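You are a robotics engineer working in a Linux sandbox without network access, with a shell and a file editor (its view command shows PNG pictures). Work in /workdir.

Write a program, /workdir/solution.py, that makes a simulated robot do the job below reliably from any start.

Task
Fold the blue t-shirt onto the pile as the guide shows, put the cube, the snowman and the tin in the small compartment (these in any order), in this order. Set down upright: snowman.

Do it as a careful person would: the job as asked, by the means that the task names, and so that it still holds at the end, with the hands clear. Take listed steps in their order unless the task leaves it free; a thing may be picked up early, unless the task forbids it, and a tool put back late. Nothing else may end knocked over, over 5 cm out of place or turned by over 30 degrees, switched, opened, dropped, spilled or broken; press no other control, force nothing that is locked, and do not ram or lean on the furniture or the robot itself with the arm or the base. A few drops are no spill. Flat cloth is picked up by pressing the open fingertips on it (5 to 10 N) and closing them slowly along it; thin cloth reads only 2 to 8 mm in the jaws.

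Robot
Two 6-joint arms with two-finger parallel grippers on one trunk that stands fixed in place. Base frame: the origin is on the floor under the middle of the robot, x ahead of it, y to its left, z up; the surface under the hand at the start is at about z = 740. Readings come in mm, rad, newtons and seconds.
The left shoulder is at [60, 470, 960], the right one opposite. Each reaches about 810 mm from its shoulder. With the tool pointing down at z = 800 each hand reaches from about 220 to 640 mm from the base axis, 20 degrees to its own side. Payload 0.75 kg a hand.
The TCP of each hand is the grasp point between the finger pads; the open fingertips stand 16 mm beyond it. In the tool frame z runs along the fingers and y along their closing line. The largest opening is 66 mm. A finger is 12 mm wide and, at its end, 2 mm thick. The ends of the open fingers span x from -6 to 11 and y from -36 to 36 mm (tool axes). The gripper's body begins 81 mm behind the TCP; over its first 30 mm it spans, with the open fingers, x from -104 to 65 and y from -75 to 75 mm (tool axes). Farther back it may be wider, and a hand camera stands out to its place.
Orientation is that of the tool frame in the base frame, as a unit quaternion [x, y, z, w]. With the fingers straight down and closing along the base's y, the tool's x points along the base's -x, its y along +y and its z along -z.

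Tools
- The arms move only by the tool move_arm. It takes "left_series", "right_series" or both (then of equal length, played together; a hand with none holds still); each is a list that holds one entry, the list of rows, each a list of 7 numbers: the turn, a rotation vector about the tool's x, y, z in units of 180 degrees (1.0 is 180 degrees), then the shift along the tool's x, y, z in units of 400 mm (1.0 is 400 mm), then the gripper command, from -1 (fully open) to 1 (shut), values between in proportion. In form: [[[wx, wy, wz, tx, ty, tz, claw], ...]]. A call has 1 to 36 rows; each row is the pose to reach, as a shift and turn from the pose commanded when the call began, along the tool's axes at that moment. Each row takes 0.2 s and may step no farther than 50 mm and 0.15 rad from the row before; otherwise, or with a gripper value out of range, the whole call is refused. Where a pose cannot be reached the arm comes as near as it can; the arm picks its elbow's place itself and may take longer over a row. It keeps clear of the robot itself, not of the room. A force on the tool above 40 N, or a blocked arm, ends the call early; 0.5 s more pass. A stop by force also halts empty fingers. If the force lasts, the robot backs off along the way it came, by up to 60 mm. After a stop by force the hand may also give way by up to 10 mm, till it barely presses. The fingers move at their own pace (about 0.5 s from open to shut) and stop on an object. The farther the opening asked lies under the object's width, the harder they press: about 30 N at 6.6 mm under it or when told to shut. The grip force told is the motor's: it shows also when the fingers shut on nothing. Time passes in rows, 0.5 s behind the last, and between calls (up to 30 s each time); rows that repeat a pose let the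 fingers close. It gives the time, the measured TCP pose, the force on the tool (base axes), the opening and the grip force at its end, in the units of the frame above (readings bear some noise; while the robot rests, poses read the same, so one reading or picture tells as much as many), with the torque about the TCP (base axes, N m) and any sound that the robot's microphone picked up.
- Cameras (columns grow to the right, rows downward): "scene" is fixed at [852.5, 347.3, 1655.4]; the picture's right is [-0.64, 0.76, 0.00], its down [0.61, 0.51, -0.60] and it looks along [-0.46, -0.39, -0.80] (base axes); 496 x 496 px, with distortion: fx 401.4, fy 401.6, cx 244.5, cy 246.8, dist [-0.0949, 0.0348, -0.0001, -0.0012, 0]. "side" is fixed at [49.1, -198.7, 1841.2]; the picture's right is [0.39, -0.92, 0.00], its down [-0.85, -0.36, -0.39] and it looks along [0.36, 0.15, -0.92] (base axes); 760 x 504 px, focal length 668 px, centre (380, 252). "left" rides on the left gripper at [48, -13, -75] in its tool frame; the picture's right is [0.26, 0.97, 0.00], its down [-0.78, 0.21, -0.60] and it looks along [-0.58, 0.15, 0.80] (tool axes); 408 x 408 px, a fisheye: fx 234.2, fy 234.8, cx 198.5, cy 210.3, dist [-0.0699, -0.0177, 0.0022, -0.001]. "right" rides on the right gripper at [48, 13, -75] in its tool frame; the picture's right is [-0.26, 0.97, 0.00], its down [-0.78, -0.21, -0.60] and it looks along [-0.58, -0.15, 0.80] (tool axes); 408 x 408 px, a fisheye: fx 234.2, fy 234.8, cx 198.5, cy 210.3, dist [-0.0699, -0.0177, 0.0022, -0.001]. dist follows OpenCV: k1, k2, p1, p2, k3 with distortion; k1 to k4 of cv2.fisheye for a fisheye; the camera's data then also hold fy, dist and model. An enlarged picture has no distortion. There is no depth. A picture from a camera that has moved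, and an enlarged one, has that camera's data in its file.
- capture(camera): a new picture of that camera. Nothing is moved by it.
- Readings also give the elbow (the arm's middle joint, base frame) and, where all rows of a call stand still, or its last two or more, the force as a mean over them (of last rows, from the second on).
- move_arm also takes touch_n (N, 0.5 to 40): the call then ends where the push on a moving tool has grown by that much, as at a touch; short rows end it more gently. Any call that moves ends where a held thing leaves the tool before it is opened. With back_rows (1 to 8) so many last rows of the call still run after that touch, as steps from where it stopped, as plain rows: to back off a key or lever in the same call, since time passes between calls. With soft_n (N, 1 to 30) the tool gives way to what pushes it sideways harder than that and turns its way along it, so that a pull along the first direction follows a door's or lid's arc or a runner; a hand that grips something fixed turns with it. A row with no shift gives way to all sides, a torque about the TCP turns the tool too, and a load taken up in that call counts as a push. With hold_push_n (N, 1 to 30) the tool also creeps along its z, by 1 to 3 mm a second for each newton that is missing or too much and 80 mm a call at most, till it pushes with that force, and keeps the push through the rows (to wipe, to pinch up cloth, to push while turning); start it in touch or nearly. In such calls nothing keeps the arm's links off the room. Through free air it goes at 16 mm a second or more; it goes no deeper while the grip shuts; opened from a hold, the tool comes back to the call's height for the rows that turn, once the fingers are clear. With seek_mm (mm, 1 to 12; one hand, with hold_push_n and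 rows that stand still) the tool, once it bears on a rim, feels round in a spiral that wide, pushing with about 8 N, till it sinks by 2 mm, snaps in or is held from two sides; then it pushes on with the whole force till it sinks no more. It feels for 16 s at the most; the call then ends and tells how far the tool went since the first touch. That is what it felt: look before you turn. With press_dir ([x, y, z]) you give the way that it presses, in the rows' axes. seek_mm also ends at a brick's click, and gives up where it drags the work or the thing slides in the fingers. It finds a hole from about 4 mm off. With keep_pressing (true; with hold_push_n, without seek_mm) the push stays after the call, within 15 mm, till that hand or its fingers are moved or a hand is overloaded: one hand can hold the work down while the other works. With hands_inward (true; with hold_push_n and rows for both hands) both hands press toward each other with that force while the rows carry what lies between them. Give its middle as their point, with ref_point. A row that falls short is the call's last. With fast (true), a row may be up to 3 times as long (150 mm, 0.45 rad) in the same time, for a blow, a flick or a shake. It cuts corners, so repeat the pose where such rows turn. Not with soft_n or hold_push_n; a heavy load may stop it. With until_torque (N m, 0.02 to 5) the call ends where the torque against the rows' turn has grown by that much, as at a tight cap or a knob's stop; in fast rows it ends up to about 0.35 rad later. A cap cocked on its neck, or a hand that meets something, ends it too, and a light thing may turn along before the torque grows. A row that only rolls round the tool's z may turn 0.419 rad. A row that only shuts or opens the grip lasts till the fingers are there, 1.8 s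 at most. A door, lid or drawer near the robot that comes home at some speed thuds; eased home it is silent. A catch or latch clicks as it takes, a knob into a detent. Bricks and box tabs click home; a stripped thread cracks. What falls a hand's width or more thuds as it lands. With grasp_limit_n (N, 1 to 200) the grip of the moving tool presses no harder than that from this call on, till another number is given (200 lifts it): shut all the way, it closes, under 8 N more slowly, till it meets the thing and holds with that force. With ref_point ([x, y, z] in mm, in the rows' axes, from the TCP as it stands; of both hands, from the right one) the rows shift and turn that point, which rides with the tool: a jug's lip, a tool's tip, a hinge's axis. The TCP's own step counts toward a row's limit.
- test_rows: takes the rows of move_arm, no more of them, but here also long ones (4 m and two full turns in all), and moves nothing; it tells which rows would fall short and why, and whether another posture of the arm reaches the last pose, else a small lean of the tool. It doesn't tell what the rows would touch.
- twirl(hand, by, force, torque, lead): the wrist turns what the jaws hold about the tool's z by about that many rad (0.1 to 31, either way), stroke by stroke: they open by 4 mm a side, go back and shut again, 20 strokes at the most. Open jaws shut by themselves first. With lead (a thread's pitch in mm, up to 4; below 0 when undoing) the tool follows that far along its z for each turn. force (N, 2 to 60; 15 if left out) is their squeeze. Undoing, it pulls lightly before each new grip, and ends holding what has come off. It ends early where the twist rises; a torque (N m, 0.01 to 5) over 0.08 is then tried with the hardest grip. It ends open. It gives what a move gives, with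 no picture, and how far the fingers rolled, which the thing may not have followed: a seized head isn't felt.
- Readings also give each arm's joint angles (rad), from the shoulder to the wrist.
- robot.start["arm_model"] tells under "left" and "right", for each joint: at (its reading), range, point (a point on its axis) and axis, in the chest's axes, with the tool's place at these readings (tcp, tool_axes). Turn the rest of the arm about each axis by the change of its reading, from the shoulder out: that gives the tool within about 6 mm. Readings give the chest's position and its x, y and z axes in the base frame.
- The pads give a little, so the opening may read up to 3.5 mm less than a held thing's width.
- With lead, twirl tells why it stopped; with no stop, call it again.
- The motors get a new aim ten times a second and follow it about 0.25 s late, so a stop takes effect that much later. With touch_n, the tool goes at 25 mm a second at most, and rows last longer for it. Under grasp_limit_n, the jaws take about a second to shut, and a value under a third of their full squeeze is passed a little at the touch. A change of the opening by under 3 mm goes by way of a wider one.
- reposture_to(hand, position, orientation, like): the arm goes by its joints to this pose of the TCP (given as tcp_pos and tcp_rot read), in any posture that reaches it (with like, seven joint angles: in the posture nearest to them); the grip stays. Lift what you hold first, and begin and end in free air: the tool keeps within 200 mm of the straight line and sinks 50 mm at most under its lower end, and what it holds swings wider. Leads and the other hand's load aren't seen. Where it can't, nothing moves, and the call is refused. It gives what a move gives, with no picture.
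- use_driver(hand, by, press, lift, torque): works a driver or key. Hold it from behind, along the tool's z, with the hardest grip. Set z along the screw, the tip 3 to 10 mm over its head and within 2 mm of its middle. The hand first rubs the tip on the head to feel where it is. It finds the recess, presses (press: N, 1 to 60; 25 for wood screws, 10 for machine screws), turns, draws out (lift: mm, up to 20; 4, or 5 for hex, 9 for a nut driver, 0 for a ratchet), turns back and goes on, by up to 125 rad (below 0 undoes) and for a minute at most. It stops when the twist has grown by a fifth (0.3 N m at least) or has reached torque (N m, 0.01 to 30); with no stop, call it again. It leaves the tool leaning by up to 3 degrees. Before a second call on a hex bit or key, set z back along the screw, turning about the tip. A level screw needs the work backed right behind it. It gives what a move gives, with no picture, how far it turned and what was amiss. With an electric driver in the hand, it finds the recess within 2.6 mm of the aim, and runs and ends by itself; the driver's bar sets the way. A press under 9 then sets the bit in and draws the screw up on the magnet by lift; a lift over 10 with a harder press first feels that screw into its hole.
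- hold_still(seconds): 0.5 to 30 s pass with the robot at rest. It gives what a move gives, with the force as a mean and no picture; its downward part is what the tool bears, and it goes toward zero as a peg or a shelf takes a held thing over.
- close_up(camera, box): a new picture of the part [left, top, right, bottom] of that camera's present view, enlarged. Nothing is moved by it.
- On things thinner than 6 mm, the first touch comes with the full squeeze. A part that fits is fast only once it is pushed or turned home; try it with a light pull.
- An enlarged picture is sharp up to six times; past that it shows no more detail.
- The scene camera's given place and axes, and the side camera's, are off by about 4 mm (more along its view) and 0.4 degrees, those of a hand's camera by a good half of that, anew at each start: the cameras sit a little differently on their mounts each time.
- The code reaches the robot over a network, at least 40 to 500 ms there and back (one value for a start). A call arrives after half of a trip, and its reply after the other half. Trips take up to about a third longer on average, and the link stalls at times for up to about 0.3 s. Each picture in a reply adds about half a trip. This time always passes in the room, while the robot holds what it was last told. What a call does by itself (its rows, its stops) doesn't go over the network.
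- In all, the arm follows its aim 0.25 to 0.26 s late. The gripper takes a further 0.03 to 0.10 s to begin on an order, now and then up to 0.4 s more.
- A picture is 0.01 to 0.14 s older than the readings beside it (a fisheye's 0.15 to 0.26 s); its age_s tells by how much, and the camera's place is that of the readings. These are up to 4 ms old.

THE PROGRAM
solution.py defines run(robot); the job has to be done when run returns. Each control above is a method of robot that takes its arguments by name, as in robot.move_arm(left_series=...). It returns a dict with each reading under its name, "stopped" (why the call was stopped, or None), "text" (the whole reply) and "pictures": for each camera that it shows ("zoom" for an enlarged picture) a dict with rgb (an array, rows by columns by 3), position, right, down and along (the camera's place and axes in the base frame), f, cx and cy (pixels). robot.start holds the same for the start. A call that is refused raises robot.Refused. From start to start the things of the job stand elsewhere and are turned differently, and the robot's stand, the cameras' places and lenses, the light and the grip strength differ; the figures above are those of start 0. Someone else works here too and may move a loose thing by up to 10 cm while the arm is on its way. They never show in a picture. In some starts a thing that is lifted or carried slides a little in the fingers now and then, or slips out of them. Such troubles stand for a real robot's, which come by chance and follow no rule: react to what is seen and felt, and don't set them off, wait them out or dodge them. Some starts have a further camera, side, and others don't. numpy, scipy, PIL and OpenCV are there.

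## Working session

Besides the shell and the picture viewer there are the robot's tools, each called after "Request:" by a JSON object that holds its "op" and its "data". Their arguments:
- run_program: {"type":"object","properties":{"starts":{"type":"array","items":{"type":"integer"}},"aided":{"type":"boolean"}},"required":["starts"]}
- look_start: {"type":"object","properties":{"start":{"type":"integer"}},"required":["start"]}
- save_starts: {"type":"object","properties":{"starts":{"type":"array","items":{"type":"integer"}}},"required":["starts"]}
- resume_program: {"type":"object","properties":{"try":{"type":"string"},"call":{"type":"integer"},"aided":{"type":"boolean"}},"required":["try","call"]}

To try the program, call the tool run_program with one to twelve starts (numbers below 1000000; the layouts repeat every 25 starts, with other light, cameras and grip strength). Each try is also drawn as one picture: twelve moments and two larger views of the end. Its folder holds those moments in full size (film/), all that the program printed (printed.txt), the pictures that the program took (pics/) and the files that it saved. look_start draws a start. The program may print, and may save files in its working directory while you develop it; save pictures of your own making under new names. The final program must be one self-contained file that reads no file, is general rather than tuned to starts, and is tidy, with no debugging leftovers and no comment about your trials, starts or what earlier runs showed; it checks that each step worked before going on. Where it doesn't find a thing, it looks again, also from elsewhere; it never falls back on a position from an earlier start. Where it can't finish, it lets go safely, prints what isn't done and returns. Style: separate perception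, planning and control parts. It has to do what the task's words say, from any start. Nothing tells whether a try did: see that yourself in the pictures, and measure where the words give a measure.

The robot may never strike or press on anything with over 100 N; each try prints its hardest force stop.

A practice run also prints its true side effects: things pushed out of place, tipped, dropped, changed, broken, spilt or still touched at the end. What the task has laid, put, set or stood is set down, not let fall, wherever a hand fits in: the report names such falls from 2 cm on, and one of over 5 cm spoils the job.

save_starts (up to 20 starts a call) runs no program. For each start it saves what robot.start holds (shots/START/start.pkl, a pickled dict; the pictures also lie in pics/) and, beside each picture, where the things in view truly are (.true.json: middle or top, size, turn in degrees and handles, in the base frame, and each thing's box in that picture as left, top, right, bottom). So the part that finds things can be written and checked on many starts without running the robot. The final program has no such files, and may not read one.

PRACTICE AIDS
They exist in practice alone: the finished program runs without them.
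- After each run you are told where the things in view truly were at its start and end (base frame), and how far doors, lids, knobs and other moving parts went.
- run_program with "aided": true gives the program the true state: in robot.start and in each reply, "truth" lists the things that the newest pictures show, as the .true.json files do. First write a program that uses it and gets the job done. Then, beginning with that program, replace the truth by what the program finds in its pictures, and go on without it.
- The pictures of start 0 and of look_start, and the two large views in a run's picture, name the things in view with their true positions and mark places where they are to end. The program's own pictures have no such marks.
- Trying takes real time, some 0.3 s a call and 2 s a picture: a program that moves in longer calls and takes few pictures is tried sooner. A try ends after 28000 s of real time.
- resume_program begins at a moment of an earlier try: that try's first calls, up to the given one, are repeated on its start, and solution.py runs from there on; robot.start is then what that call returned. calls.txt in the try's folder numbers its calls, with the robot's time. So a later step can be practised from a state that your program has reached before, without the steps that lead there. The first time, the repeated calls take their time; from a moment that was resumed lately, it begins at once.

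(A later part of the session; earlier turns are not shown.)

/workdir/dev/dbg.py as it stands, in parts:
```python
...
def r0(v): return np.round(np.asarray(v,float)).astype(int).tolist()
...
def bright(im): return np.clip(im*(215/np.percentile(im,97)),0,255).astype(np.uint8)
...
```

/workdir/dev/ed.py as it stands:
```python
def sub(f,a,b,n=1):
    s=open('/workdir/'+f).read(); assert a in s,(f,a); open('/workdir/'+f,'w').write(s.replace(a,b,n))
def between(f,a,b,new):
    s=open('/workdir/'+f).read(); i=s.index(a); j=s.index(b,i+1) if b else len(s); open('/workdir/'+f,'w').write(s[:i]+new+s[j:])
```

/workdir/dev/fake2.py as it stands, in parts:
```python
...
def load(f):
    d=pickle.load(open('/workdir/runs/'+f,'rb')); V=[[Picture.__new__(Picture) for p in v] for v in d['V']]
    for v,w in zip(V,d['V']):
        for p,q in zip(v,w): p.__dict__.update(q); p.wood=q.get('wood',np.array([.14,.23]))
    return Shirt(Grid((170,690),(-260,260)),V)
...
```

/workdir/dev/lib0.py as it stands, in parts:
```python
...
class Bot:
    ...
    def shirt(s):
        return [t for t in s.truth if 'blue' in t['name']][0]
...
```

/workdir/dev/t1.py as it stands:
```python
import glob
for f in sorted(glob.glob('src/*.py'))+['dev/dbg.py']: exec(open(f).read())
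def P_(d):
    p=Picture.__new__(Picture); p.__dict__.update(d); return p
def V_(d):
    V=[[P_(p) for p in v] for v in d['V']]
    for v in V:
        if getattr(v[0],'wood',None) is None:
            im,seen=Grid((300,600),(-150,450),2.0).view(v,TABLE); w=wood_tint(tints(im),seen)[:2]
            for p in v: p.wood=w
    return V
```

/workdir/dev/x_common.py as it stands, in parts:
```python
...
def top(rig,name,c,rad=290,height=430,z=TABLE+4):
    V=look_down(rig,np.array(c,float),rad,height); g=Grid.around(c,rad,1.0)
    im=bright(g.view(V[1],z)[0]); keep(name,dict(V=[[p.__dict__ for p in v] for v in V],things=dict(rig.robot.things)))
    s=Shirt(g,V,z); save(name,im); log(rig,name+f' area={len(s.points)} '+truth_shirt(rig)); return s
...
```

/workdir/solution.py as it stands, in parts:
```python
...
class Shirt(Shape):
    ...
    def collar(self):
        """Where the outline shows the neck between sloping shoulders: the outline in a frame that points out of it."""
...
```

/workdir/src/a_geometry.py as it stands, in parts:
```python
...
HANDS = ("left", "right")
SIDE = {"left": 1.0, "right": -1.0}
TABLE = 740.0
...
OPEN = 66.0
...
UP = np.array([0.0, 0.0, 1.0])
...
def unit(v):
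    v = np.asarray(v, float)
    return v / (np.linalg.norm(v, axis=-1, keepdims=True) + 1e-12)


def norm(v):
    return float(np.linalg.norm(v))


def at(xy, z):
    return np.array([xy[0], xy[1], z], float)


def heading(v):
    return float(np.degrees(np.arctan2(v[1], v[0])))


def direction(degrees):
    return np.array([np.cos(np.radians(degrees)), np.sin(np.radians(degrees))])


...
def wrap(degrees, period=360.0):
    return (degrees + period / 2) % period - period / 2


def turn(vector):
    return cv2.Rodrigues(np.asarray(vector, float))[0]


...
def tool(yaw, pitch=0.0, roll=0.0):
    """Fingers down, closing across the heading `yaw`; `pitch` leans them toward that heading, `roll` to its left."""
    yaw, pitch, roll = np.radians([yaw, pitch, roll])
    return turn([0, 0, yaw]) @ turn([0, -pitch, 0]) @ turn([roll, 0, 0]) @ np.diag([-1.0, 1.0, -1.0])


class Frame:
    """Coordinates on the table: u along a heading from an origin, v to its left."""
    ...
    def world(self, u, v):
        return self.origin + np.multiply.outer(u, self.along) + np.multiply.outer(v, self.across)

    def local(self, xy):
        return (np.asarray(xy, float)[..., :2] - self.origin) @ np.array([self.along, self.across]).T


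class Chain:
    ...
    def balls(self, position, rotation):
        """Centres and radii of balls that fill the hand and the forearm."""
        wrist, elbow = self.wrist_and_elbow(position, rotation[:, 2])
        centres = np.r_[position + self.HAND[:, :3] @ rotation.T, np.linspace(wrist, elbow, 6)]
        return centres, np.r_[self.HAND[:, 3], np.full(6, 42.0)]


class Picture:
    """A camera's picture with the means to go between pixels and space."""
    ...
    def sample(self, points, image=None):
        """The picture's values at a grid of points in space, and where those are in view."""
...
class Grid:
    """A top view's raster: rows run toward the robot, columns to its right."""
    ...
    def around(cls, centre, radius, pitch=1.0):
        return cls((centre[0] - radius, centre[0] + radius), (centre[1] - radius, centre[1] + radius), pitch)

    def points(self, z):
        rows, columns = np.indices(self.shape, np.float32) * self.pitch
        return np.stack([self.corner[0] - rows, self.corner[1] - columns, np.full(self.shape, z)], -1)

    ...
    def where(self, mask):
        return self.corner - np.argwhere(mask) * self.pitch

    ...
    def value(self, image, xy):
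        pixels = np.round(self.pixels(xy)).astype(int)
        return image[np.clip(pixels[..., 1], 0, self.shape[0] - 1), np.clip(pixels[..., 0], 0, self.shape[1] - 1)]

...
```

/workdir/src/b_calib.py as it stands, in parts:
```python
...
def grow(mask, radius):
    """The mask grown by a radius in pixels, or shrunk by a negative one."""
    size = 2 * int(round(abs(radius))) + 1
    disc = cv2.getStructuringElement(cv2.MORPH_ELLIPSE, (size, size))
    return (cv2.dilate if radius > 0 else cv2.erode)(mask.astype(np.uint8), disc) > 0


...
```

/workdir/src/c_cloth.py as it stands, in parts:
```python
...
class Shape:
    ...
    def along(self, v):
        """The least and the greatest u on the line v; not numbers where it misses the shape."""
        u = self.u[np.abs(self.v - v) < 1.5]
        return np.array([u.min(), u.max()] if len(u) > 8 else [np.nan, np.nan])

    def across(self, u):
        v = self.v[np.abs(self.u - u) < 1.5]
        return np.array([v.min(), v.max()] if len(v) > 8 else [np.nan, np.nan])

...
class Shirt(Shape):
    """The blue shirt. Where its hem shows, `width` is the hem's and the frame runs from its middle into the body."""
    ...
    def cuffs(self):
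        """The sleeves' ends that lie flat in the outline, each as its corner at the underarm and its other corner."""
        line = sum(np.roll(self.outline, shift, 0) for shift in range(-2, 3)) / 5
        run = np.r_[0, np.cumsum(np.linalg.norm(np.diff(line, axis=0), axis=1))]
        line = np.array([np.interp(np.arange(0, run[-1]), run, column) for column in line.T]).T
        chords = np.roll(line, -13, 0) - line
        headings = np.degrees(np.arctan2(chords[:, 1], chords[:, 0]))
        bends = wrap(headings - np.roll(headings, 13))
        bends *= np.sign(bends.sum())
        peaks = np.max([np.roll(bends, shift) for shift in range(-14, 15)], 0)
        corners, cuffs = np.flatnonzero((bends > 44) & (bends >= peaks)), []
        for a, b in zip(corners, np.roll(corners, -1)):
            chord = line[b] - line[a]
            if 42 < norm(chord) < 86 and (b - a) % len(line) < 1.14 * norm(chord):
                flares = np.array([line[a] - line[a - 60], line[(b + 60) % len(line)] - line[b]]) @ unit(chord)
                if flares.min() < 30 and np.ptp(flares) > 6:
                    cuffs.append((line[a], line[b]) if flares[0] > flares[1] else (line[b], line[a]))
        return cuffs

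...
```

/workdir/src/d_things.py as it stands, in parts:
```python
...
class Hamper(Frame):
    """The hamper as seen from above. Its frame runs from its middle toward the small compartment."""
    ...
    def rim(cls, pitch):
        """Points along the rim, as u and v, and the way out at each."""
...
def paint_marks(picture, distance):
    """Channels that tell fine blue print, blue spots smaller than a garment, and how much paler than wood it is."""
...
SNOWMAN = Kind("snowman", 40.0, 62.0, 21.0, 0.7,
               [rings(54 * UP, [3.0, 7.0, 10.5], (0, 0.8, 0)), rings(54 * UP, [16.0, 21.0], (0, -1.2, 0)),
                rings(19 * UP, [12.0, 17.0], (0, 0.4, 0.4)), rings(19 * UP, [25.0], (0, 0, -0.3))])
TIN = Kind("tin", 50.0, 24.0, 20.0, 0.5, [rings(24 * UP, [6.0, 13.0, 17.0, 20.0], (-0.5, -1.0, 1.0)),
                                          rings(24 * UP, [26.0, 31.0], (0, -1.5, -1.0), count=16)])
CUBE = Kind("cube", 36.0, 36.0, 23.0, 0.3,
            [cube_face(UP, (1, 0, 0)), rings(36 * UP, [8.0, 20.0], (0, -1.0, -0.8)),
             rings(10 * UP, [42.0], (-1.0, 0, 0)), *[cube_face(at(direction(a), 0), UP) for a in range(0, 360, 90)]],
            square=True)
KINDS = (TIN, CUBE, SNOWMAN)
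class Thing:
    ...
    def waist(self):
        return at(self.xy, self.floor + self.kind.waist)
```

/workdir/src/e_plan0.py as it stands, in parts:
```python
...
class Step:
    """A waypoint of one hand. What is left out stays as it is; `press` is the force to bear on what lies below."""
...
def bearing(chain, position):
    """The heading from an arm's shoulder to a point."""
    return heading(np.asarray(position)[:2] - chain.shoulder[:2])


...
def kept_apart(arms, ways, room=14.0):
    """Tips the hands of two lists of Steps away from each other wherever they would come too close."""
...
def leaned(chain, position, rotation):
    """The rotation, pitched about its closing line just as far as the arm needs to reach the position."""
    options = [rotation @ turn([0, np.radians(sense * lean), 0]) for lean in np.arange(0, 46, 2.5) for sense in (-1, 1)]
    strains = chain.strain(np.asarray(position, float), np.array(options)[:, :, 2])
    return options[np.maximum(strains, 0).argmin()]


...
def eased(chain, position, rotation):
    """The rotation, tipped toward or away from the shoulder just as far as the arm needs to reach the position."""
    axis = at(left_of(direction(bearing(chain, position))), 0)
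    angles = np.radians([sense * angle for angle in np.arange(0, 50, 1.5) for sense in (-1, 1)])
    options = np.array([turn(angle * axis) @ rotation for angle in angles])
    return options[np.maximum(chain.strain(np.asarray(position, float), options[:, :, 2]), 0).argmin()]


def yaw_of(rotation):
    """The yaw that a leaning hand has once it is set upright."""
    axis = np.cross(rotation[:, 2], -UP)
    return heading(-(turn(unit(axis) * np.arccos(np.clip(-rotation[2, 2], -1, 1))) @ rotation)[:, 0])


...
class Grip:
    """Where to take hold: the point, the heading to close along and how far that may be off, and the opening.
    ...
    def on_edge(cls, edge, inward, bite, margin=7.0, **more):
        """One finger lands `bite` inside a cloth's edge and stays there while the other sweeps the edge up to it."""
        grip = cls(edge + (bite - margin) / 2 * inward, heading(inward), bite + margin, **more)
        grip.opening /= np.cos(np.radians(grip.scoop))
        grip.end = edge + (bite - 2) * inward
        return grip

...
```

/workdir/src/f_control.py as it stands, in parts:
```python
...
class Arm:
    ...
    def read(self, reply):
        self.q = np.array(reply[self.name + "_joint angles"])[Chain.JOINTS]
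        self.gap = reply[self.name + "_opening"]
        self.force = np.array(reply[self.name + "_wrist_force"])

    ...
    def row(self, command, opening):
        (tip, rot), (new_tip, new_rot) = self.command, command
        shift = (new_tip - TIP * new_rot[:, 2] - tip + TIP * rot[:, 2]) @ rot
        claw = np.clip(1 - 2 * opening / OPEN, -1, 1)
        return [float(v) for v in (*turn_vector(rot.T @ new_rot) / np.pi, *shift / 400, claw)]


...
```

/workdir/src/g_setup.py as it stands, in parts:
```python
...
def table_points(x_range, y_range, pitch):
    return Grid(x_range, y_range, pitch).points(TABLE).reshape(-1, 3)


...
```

View /workdir/tmp/m.png

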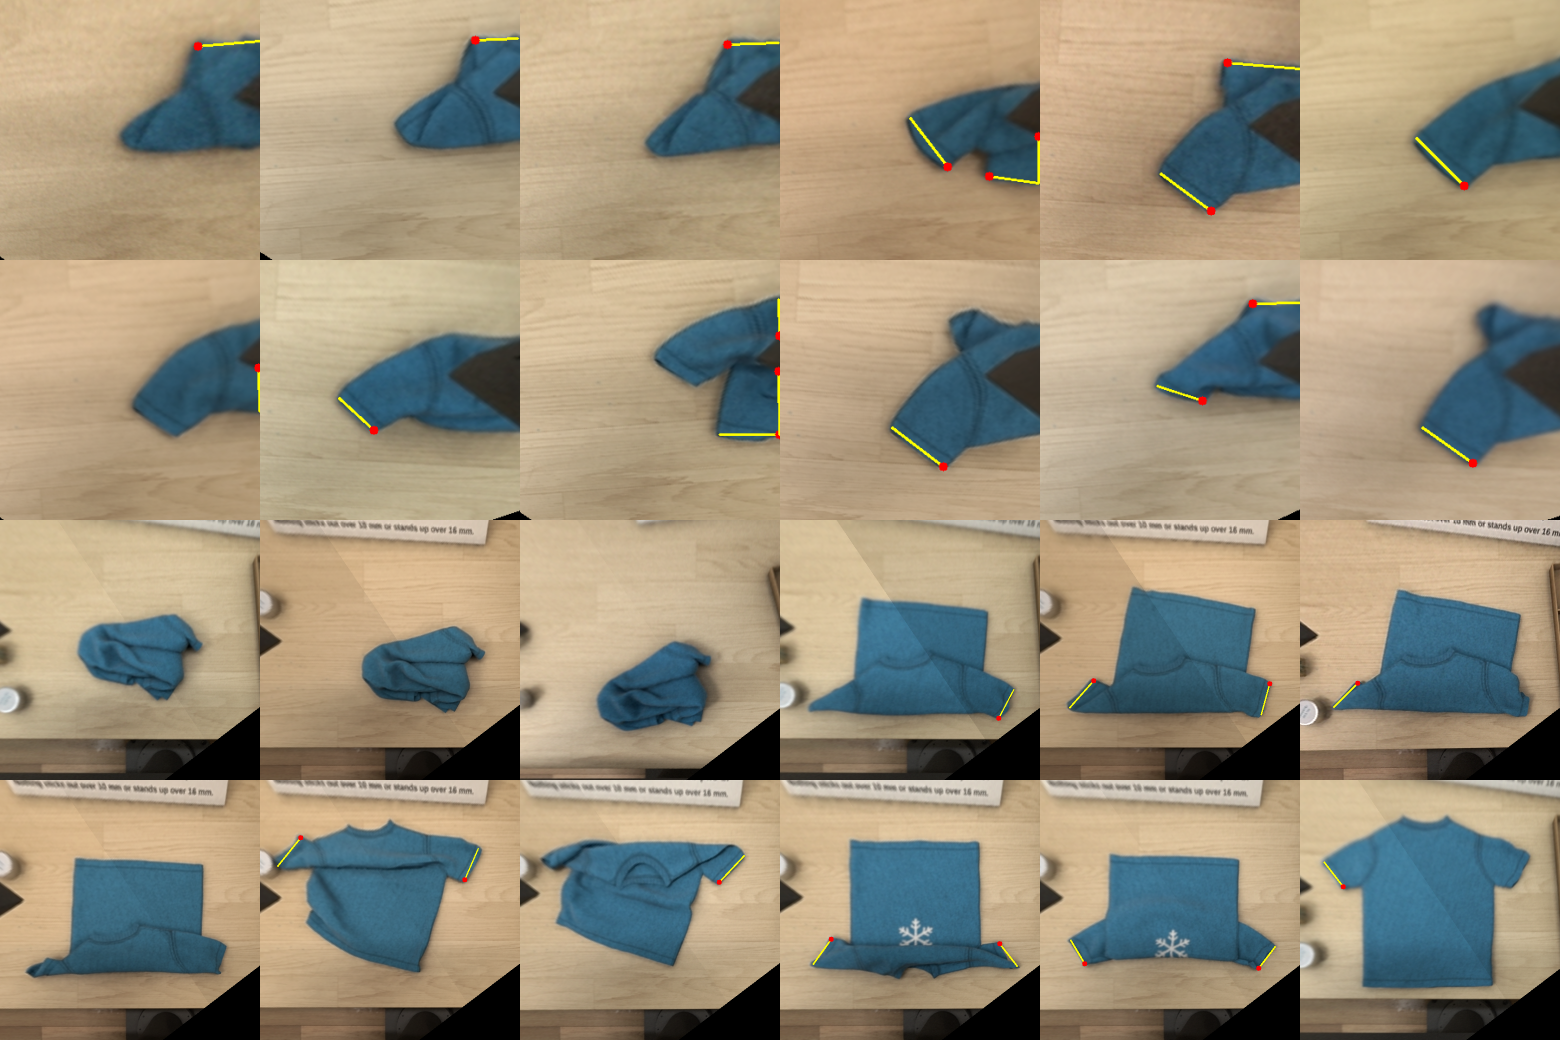

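```bash
cd /workdir; cat > dev/v13.py <<'E'
exec(open('dev/t1.py').read()); import json
for s in (20,70,78,3,22,28,45,47,53,72,95,97):
    d=f'runs/015_start{s}/'; f=sorted(glob.glob(d+'pics/0[23]*_zoom.png'))[0]
    j=json.load(open(f[:-3]+'json')); j['rgb']=cv2.imread(f)[...,::-1]; V=V_(pickle.load(open(d+'top0.pkl','rb'))); P=Picture(j,V[0][0].wood)
    g=Grid.around((410,-20),150); self=Shirt(g,[[P]]); tip=self.points[self.points[:,1].argmax()]
    line = sum(np.roll(self.outline, shift, 0) for shift in range(-2, 3)) / 5
    run = np.r_[0, np.cumsum(np.linalg.norm(np.diff(line, axis=0), axis=1))]
    line = np.array([np.interp(np.arange(0, run[-1]), run, column) for column in line.T]).T
    chords = np.roll(line, -13, 0) - line
    headings = np.degrees(np.arctan2(chords[:, 1], chords[:, 0]))
    bends = wrap(headings - np.roll(headings, 13)); bends *= np.sign(bends.sum())
    peaks = np.max([np.roll(bends, shift) for shift in range(-14, 15)], 0)
    corners=np.flatnonzero((bends > 30) & (bends >= peaks)); out=[]
    for a,b in zip(corners,np.roll(corners,-1)):
        if min(norm(line[a]-tip),norm(line[b]-tip))<25:
            chord=line[b]-line[a]; flares = np.array([line[a] - line[a - 60], line[(b + 60) % len(line)] - line[b]]) @ unit(chord)
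            out.append((r0(line[a]-tip),r0(line[b]-tip),r0([bends[a],bends[b]]),r0([norm(chord),(b-a)%len(line)]),r0(flares)))
    print(s,out)
E
python3 dev/v13.py
cat > dev/v14.py <<'E'
exec(open('dev/t1.py').read()); rows=[]
for s,n in ((20,0),(22,0),(53,1),(3,0)):
    D=pickle.load(open(f'runs/015_start{s}/top{n}.pkl','rb')); V=V_(D); row=[]
    for k in KINDS:
        c=np.array(D['things'][k.name]['centre']); p=max(V[0]+V[1],key=lambda p:p.sample(Grid.around(c,50,5.).points(760))[1].mean()); g=Grid.around(c,50,0.5); pts=g.points(740+k.height-5)
        row+=[bright(p.sample(pts)[0]),(p.sample(pts,paint_marks(p,norm(c-p.position)))[0]*255).astype(np.uint8)]
    rows.append(np.hstack(row))
cv2.imwrite('tmp/m.png',np.vstack(rows)[...,::-1])
E
python3 dev/v14.py
```

```text
20 [([101, -87], [0, 0], [47, 64], [133, 141], [42, -18]), ([0, 0], [-11, -157], [64, 66], [157, 169], [-44, -20])]
70 [([92, -90], [-2, 0], [48, 57], [130, 138], [31, -9]), ([-2, 0], [-22, -140], [57, 77], [141, 157], [-42, -24])]
78 [([113, -92], [-3, 0], [45, 67], [148, 155], [37, -28]), ([-3, 0], [2, -151], [67, 77], [151, 158], [-40, -31])]
3 [([2, -1], [-54, -44], [55, 60], [71, 78], [-15, 21]), ([35, -142], [2, -1], [115, 55], [144, 150], [-24, -15])]
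22 [([125, -77], [-3, 0], [62, 57], [148, 163], [26, 9]), ([-3, 0], [-46, -58], [57, 62], [72, 74], [1, 27])]
28 [([-1, 0], [-56, -55], [59, 62], [78, 81], [-4, 16]), ([87, -165], [-1, 0], [106, 59], [187, 193], [-50, -12])]
45 [([-6, 0], [-39, -46], [64, 43], [56, 58], [0, 26]), ([89, -143], [-6, 0], [98, 64], [172, 182], [-36, -21])]
47 [([-2, 0], [-39, -40], [63, 54], [54, 55], [-6, 32]), ([60, -184], [-2, 0], [128, 63], [194, 210], [-57, -31])]
53 [([-1, 0], [-35, -48], [67, 44], [59, 62], [-17, 28]), ([63, -141], [-1, 0], [97, 67], [155, 162], [-32, -28])]
72 [([118, -70], [-4, 0], [56, 60], [141, 159], [24, 11]), ([-4, 0], [-49, -59], [60, 63], [74, 76], [4, 23])]
95 [([91, -110], [-4, 0], [50, 77], [146, 150], [38, -31]), ([-4, 0], [-21, -52], [77, 54], [54, 57], [-29, 49])]
97 [([126, -68], [-4, 0], [61, 65], [148, 166], [22, 9]), ([-4, 0], [-45, -58], [65, 61], [70, 72], [5, 25])]
```

View /workdir/tmp/m.png

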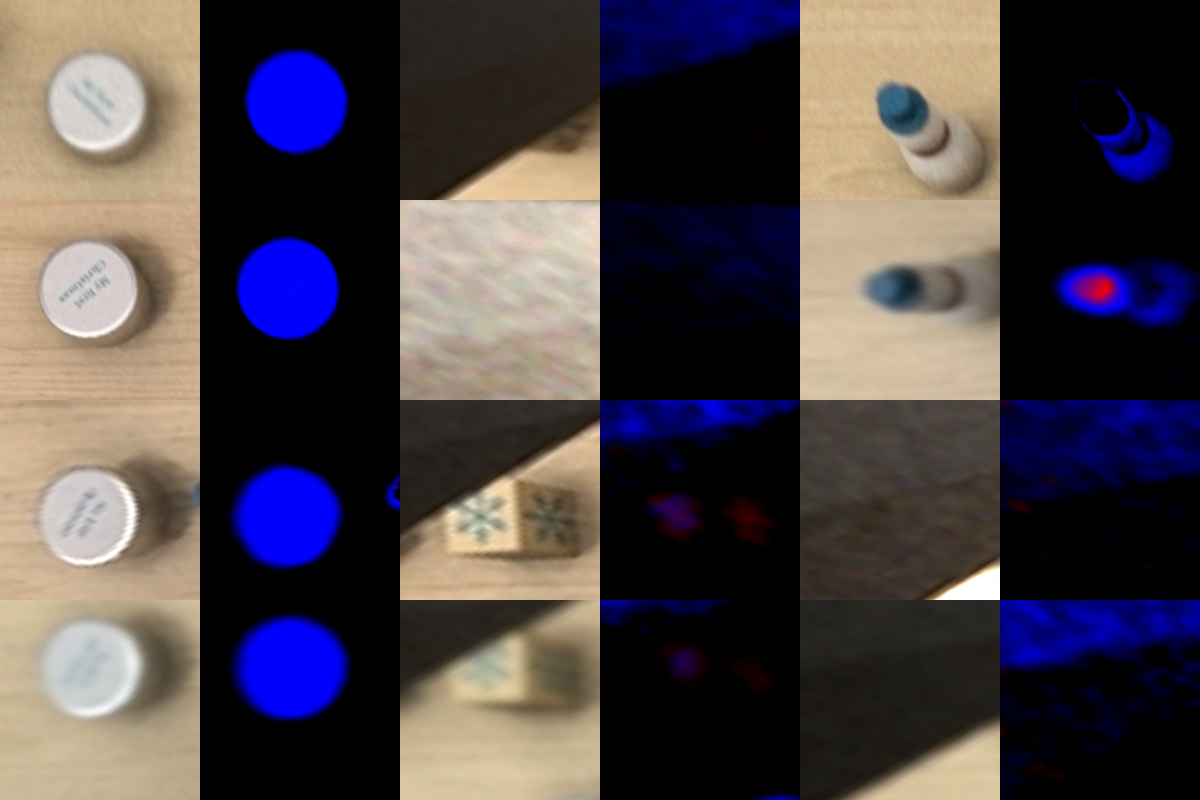

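```bash
cd /workdir; python3 - <<'E'
exec(open('dev/ed.py').read())
sub('src/c_cloth.py','(bends > 44)','(bends > 38)')
E
cat > src/e_plan1.py <<'E'
# ======================================================================================================================
# Planning: the shirt
# ======================================================================================================================

FOLD_LINE = 79.0


def corner_grip(shirt, corner, depth=13.0, opening=36.0, slack=45.0):
    """Closes across a corner of the cloth."""
    inward = shirt.inward(corner)
    return Grip(corner + depth * inward, heading(inward) + 90, opening, slack)


def first_grip(shirt):
    """Where the right hand takes the shirt to hang it: by a cuff on its side, or else by what sticks out most."""
    middle, tips = shirt.points.mean(0), [tip for tip, _ in shirt.tips()]
    if len(shirt.points) < 48000:
        corner = max(tips, key=lambda tip: norm(tip - middle) - 0.25 * (tip - middle)[1])
    else:
        rightmost = shirt.points[:, 1].min()
        cuffs = [lower for lower, upper in shirt.cuffs() if min(lower[1], upper[1]) < rightmost + 30]
        corner = cuffs[0] if cuffs else min((tip for tip in tips if tip[1] < rightmost + 55),
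                                            key=lambda tip: 0.8 * tip[0] + tip[1])
    return corner_grip(shirt, corner, 15.0, 46.0, 30.0)


def trailing_corner(shirt):
    """Of a shirt dragged to the right: the corner to take at its left end, and whether that is a cuff's lower one."""
    tip = shirt.points[shirt.points[:, 1].argmax()]
    for lower, upper in shirt.cuffs():
        if norm(upper - tip) < 20 and lower[0] < upper[0]:
            return lower, True
    return tip, False


def shoulder_grips(shirt):
    """With the shoulders folded down over the body, toward the robot: the sleeves' top edges beside the body."""
    frame, grips = shirt.frame, {}
    for side in (1, -1):
        tucked = shirt.sleeve_step(side)[0] > 1.5
        v = side * (shirt.width / 2 + (12 if tucked else 17))
        slope = np.nan_to_num(shirt.along(v + side * 8)[0] - shirt.along(v - side * 4)[0]) / 12
        inward = unit(frame.along - side * frame.across * np.clip(slope, -0.3, 0.35))
        grips["left" if side * frame.across[1] > 0 else "right"] = Grip.on_edge(
            frame.world(shirt.along(v)[0], v), inward, 14 if tucked else 17, slack=15)
    return grips


def arc(arm, start, end, height, count=8, twist=0.0):
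    """Steps along half an ellipse, on which the hand also turns about the vertical."""
    steps = []
    for share in np.arange(1, count + 1) / count:
        position = start + (end - start) * (1 - np.cos(np.pi * share)) / 2 + UP * height * np.sin(np.pi * share)
        rotation = turn(np.radians(twist * share) * UP) @ arm.rotation
        steps.append(Step(position, eased(arm.chain, position, rotation), speed=150))
    return steps


def cuff_grip(shirt, side):
    """The outermost end of a sleeve of the flat shirt."""
    sleeve = shirt.sleeve(side)
    u = sleeve[(side * sleeve[:, 1]).argmax(), 0] - 16
    edge = shirt.frame.world(u, shirt.across(u)[(1 + side) // 2])
    return Grip.on_edge(edge, -side * shirt.frame.across, 22, slack=10, scoop=22)


def side_fold_steps(arm, frame, grip, side, height):
    """Takes a cuff over the shirt, so that its side follows and comes to lie along the fold line."""
    reach = side * frame.local(grip.end)[1] - FOLD_LINE
    end = grip.end - side * frame.across * (2 * reach - 4) + 10 * frame.along
    return arc(arm, at(grip.end, TABLE + 3), at(end, TABLE + height), 0.58 * reach)


def collar_grips(shirt):
    """The shoulders to both sides of the collar, once the sides are folded in."""
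    frame = shirt.frame
    return {hand: Grip.on_edge(frame.world(shirt.along(SIDE[hand] * 70)[1], SIDE[hand] * 70),
                               direction(frame.angle + 180 + SIDE[hand] * 30), 18, slack=10) for hand in HANDS}


def length_fold_steps(arms, shirt, grips):
    """Takes the shoulders over to the hem, so that the collar lies on top."""
    fold, ways = (shirt.length - 26) / 2, {}
    for hand, grip in grips.items():
        u, v = shirt.frame.local(grip.end)
        end = at(shirt.frame.world(2 * fold - u, v), TABLE + 18)
        ways[hand] = arc(arms[hand], at(grip.end, TABLE + 3), end, 95, 12, -SIDE[hand] * 50)
    return kept_apart(arms, ways)


class Carry:
    """Takes the folded shirt up by its sides at the collar's end, and lays it on the pile from the fold on.

    The packet's frame runs from the collar to the fold, the pile's from its middle to the collar.
    """

    BITE, SCOOP, STEEP, FOLD_AT, SPREAD = 28.0, 30.0, 75.0, -74.0, 0.0

    def __init__(self, packet):
        self.frame = frame = packet.frame
        self.fold = np.nanmedian([packet.along(v)[1] for v in (-30, 0, 30)])
        u = np.nanmean([packet.along(v)[0] for v in (-64, 64)]) + 26
        self.reach = self.fold - u
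        self.grips = {hand: Grip.on_edge(frame.world(u, packet.across(u)[int(hand == "left")]),
                                         -SIDE[hand] * frame.across, self.BITE, 8, slack=0, scoop=self.SCOOP,
                                         yaw=frame.angle) for hand in HANDS}

    def step(self, arm, position, slope, spin):
        """The hand turns with the cloth's slope, and by `spin` about the vertical."""
        side, angle = SIDE[arm.name], self.frame.angle + spin
        slant = np.radians(self.SCOOP + 18 * np.sin(np.radians(slope))) * at(direction(angle + 90 - side * 90), 0)
        return Step(position, eased(arm.chain, position, turn(-slant) @ tool(angle + 0.8 * side * slope)), speed=140)

    def steps(self, arms, pile, floor, level):
        """From a packet that lies on the level `floor` to a pile whose top is at `level`."""
        spin, ways = wrap(pile.angle - self.frame.angle - 180), {}
        run, rise = self.reach * direction(self.STEEP)
        for hand, grip in self.grips.items():
            arm, way = arms[hand], []
            v = self.frame.local(grip.end)[1]
            for slope in np.linspace(0, self.STEEP, 8)[1:]:
                u, z = np.array([self.reach, self.reach - 2]) * direction(slope)
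                wider = SIDE[hand] * self.SPREAD * slope / self.STEEP
                way.append(self.step(arm, at(self.frame.world(self.fold - u, v + wider), floor + 5 + z), slope, 0))
            v, high = v + SIDE[hand] * self.SPREAD, max(floor, level) + rise + 22
            ends = at(self.frame.world(self.fold - run, v), high), at(pile.world(self.FOLD_AT + 8, -v), high)
            for share in np.linspace(0, 1, 6):
                way.append(self.step(arm, ends[0] + share * (ends[1] - ends[0]), self.STEEP, share * spin))
            for slope in np.linspace(self.STEEP, 0, 8):
                u, z = np.array([self.reach, self.reach - 6]) * direction(slope)
                position = at(pile.world(self.FOLD_AT + u - 18 * (slope / self.STEEP) ** 2, -v), level + 8 + z)
                way.append(self.step(arm, position, slope, spin))
            ways[hand] = way
        return kept_apart(arms, ways)


# ======================================================================================================================
# Planning: the hamper and the small things
# ======================================================================================================================

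def slide_steps(arm, hamper, poses):
    """For a hand that holds the hamper's divider: the Steps that take the hamper through poses of x, y and heading."""
    last, steps = np.array([*hamper.origin, hamper.angle]), []
    for pose in np.array(poses, float):
        count = int(max(norm(pose[:2] - last[:2]) / 18, abs(pose[2] - last[2]) / 7)) + 2
        for x, y, angle in np.linspace(last, pose, count + 1)[1:]:
            position = at(Frame((x, y), angle).world(Hamper.DIVIDER, 0), TABLE + 12)
            yaw = yaw_of(arm.rotation) + angle - hamper.angle
            steps.append(Step(position, eased(arm.chain, position, leaned(arm.chain, position, tool(yaw)))))
        last = pose
    return steps


class Obstacles:
    """What stands about on the table, as upright posts in rows of x, y, radius and the height of the top."""

    def __init__(self, guide, things=(), shirt=None, hamper=None):
        posts = [(*thing.xy, thing.kind.width * (0.68 if thing.kind.square else 0.5), thing.floor + thing.kind.height)
                 for thing in things]
        if shirt is not None:
            posts += [(*point, 4.0, TABLE + 50) for point in shirt.outline[::10]]
        if hamper is not None:
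            posts += [(*point, 1.0, Hamper.RIM) for point in hamper.world(*Hamper.rim(12.0)[0].T)]
            posts += [(*hamper.world(Hamper.DIVIDER, v), 1.0, Hamper.RIM) for v in range(-108, 109, 12)]
            posts += [(*hamper.world(Hamper.PILE + 85, v), 6.0, Hamper.PILE_TOP + 30) for v in range(-80, 81, 10)]
        self.guide, self.posts = guide, np.array(posts + [(0.0, 0.0, 0.0, 0.0)])

    def room(self, centres, radii):
        """How far a set of balls stays off the posts, the guide and the table."""
        aside = np.linalg.norm(centres[:, None, :2] - self.posts[:, :2], axis=-1) - self.posts[:, 2]
        above = centres[:, None, 2] - self.posts[:, 3]
        rooms = np.where(above > 0, np.hypot(np.maximum(aside, 0), above), aside) - radii[:, None]
        return min(rooms.min(), self.guide.room(centres, radii), (centres[:, 2] - radii).min() - TABLE + 8)

    def hand_room(self, chain, position, rotation, opening):
        centres, radii = chain.balls(position, rotation)
        fingers = np.array([(0, side * (opening / 2 + 1 + back / 8), -back) for side in (-1, 1) for back in (3, 20, 40)])
        return self.room(np.r_[position + fingers @ rotation.T, centres[1:]], np.r_[[4.0, 6.0, 9.0] * 2, radii[1:]])

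    def highest_between(self, start, end, margin):
        line = np.linspace(start[:2], end[:2], 30)
        aside = np.linalg.norm(line[:, None] - self.posts[:, :2], axis=-1).min(0) - self.posts[:, 2]
        return np.max(self.posts[aside < margin, 3], initial=TABLE)


class Transfer:
    """How a hand takes a thing and sets it down at one of several spots, leaning alike at both so it stays upright.

    A spot is a point on the floor there with the yaws that the hand may have.
    """

    PAST_WAIST = 8.0

    def __init__(self, chain, thing, spots, obstacles):
        self.chain, self.thing, self.obstacles = chain, thing, obstacles
        self.opening, self.release = min(OPEN, thing.kind.width + 26), thing.kind.width + 9
        yaws = thing.angle + np.arange(0, 360, 90 if thing.kind.square else 15)
        plans = []
        for pitch in np.arange(0, 51, 5.0):
            take = min((self.pose(thing.waist, yaw, pitch, self.opening) for yaw in yaws), key=lambda pose: pose[0])
            puts = [self.pose(spot + thing.kind.waist * UP, yaw, pitch, self.release, self.errand(spot))
                    for spot, choice in spots for yaw in choice]
            put = min(puts, key=lambda pose: pose[0])
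            plans.append((take[0] + put[0] + 0.6 * pitch, take[1:], put[1:]))
        self.cost, self.take, self.put = min(plans, key=lambda plan: plan[0])
        self.goal = self.put[0] - self.PAST_WAIST * self.put[1][:, 2] - thing.kind.waist * UP

    def errand(self, spot):
        climb = self.obstacles.highest_between(self.thing.xy, spot, 60) - TABLE
        return 0.02 * norm(spot[:2] - self.thing.xy) + 0.2 * climb

    def pose(self, waist, yaw, pitch, opening, cost=0.0):
        """The cost, the position and the rotation for holding a thing's waist."""
        rotation = tool(yaw, pitch)
        position = waist + self.PAST_WAIST * rotation[:, 2]
        strain = self.chain.strain(np.array([position, position + 70 * UP]), np.array([rotation[:, 2]] * 2)).max()
        roll = abs(wrap(yaw - bearing(self.chain, position)))
        cost += 20 * max(strain + 3, 0) + 0.06 * roll + 3 * max(0, roll - 120)
        if cost < 400:
            cost += 4 * max(9 - self.obstacles.hand_room(self.chain, position, rotation, opening), 0)
        return cost, position, rotation

    def carry_steps(self):
        """Low over the table and whatever lies between, turning only about the vertical."""
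        (start, first), (end, last) = self.take, self.put
        rise = self.obstacles.highest_between(start, end, 60) + 14 - self.thing.floor
        toward = [bearing(self.chain, position) for position in (start, end)]
        yaws = [angle + wrap(yaw_of(rotation) - angle) for angle, rotation in zip(toward, (first, last))]
        steps = []
        for share in np.linspace(0, 1, 9):
            position = at(start + share * (end - start), start[2] + rise)
            rotation = turn(np.radians(share * (yaws[1] - yaws[0])) * UP) @ first
            steps.append(Step(position, eased(self.chain, position, rotation), speed=140))
        return steps


def parking_spots(chain, bare, grid, obstacles, nearest_x):
    """Spots on bare wood at the left, out of the way of the folding."""
    free = grow(bare, -40 / grid.pitch)
    points = table_points((max(nearest_x, 290), 601), (355, 571), 30)
    return [(point, [bearing(chain, point) + twist for twist in (-45, 0, 45)]) for point in points
            if grid.value(free, point) and obstacles.room(point[None] + 12 * UP, np.zeros(1)) > 19
            and (np.linalg.norm(obstacles.posts[:, :2] - point[:2], axis=1) > 100).all()
            and obstacles.guide.room(point[None], np.zeros(1)) > 80]


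def compartment_spot(hamper, kind):
    """The things stand in a row along the small compartment; the fingers close along that row."""
    u, v = {TIN: (0, 62), CUBE: (6, -2), SNOWMAN: (2, -64)}[kind]
    return at(hamper.world(Hamper.COMPARTMENT + u, v), Hamper.FLOOR), [hamper.angle, hamper.angle + 180]


E
python3 - <<'E'
exec(open('/workdir/dev/ed.py').read())
between('src/c_cloth.py','    def sleeve_is_rolled','    def tips','''    def sleeve_step(self, side):
        """With the shoulders folded down over the body: how far a sleeve's underside sticks out past its top edge,
        and how far from the body that begins."""
        outs = np.arange(7, 62, 2.0)
        tops = np.array([self.along(side * (self.width / 2 + out))[0] for out in outs])
        outs, tops = outs[~np.isnan(tops)], tops[~np.isnan(tops)]
        if len(tops) < 15:
            return np.inf, 0.0
        rise = np.maximum.accumulate(tops) - tops
        return rise.max(), outs[tops[:rise.argmax() + 1].argmax()]

    def sleeve_is_rolled(self, side):
        step, start = self.sleeve_step(side)
        return (step > 2.5 and start < 20) or not np.ptp(self.along(side * (self.width / 2 + 15))) > 42

''')
E
```

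```text
(no output)
```

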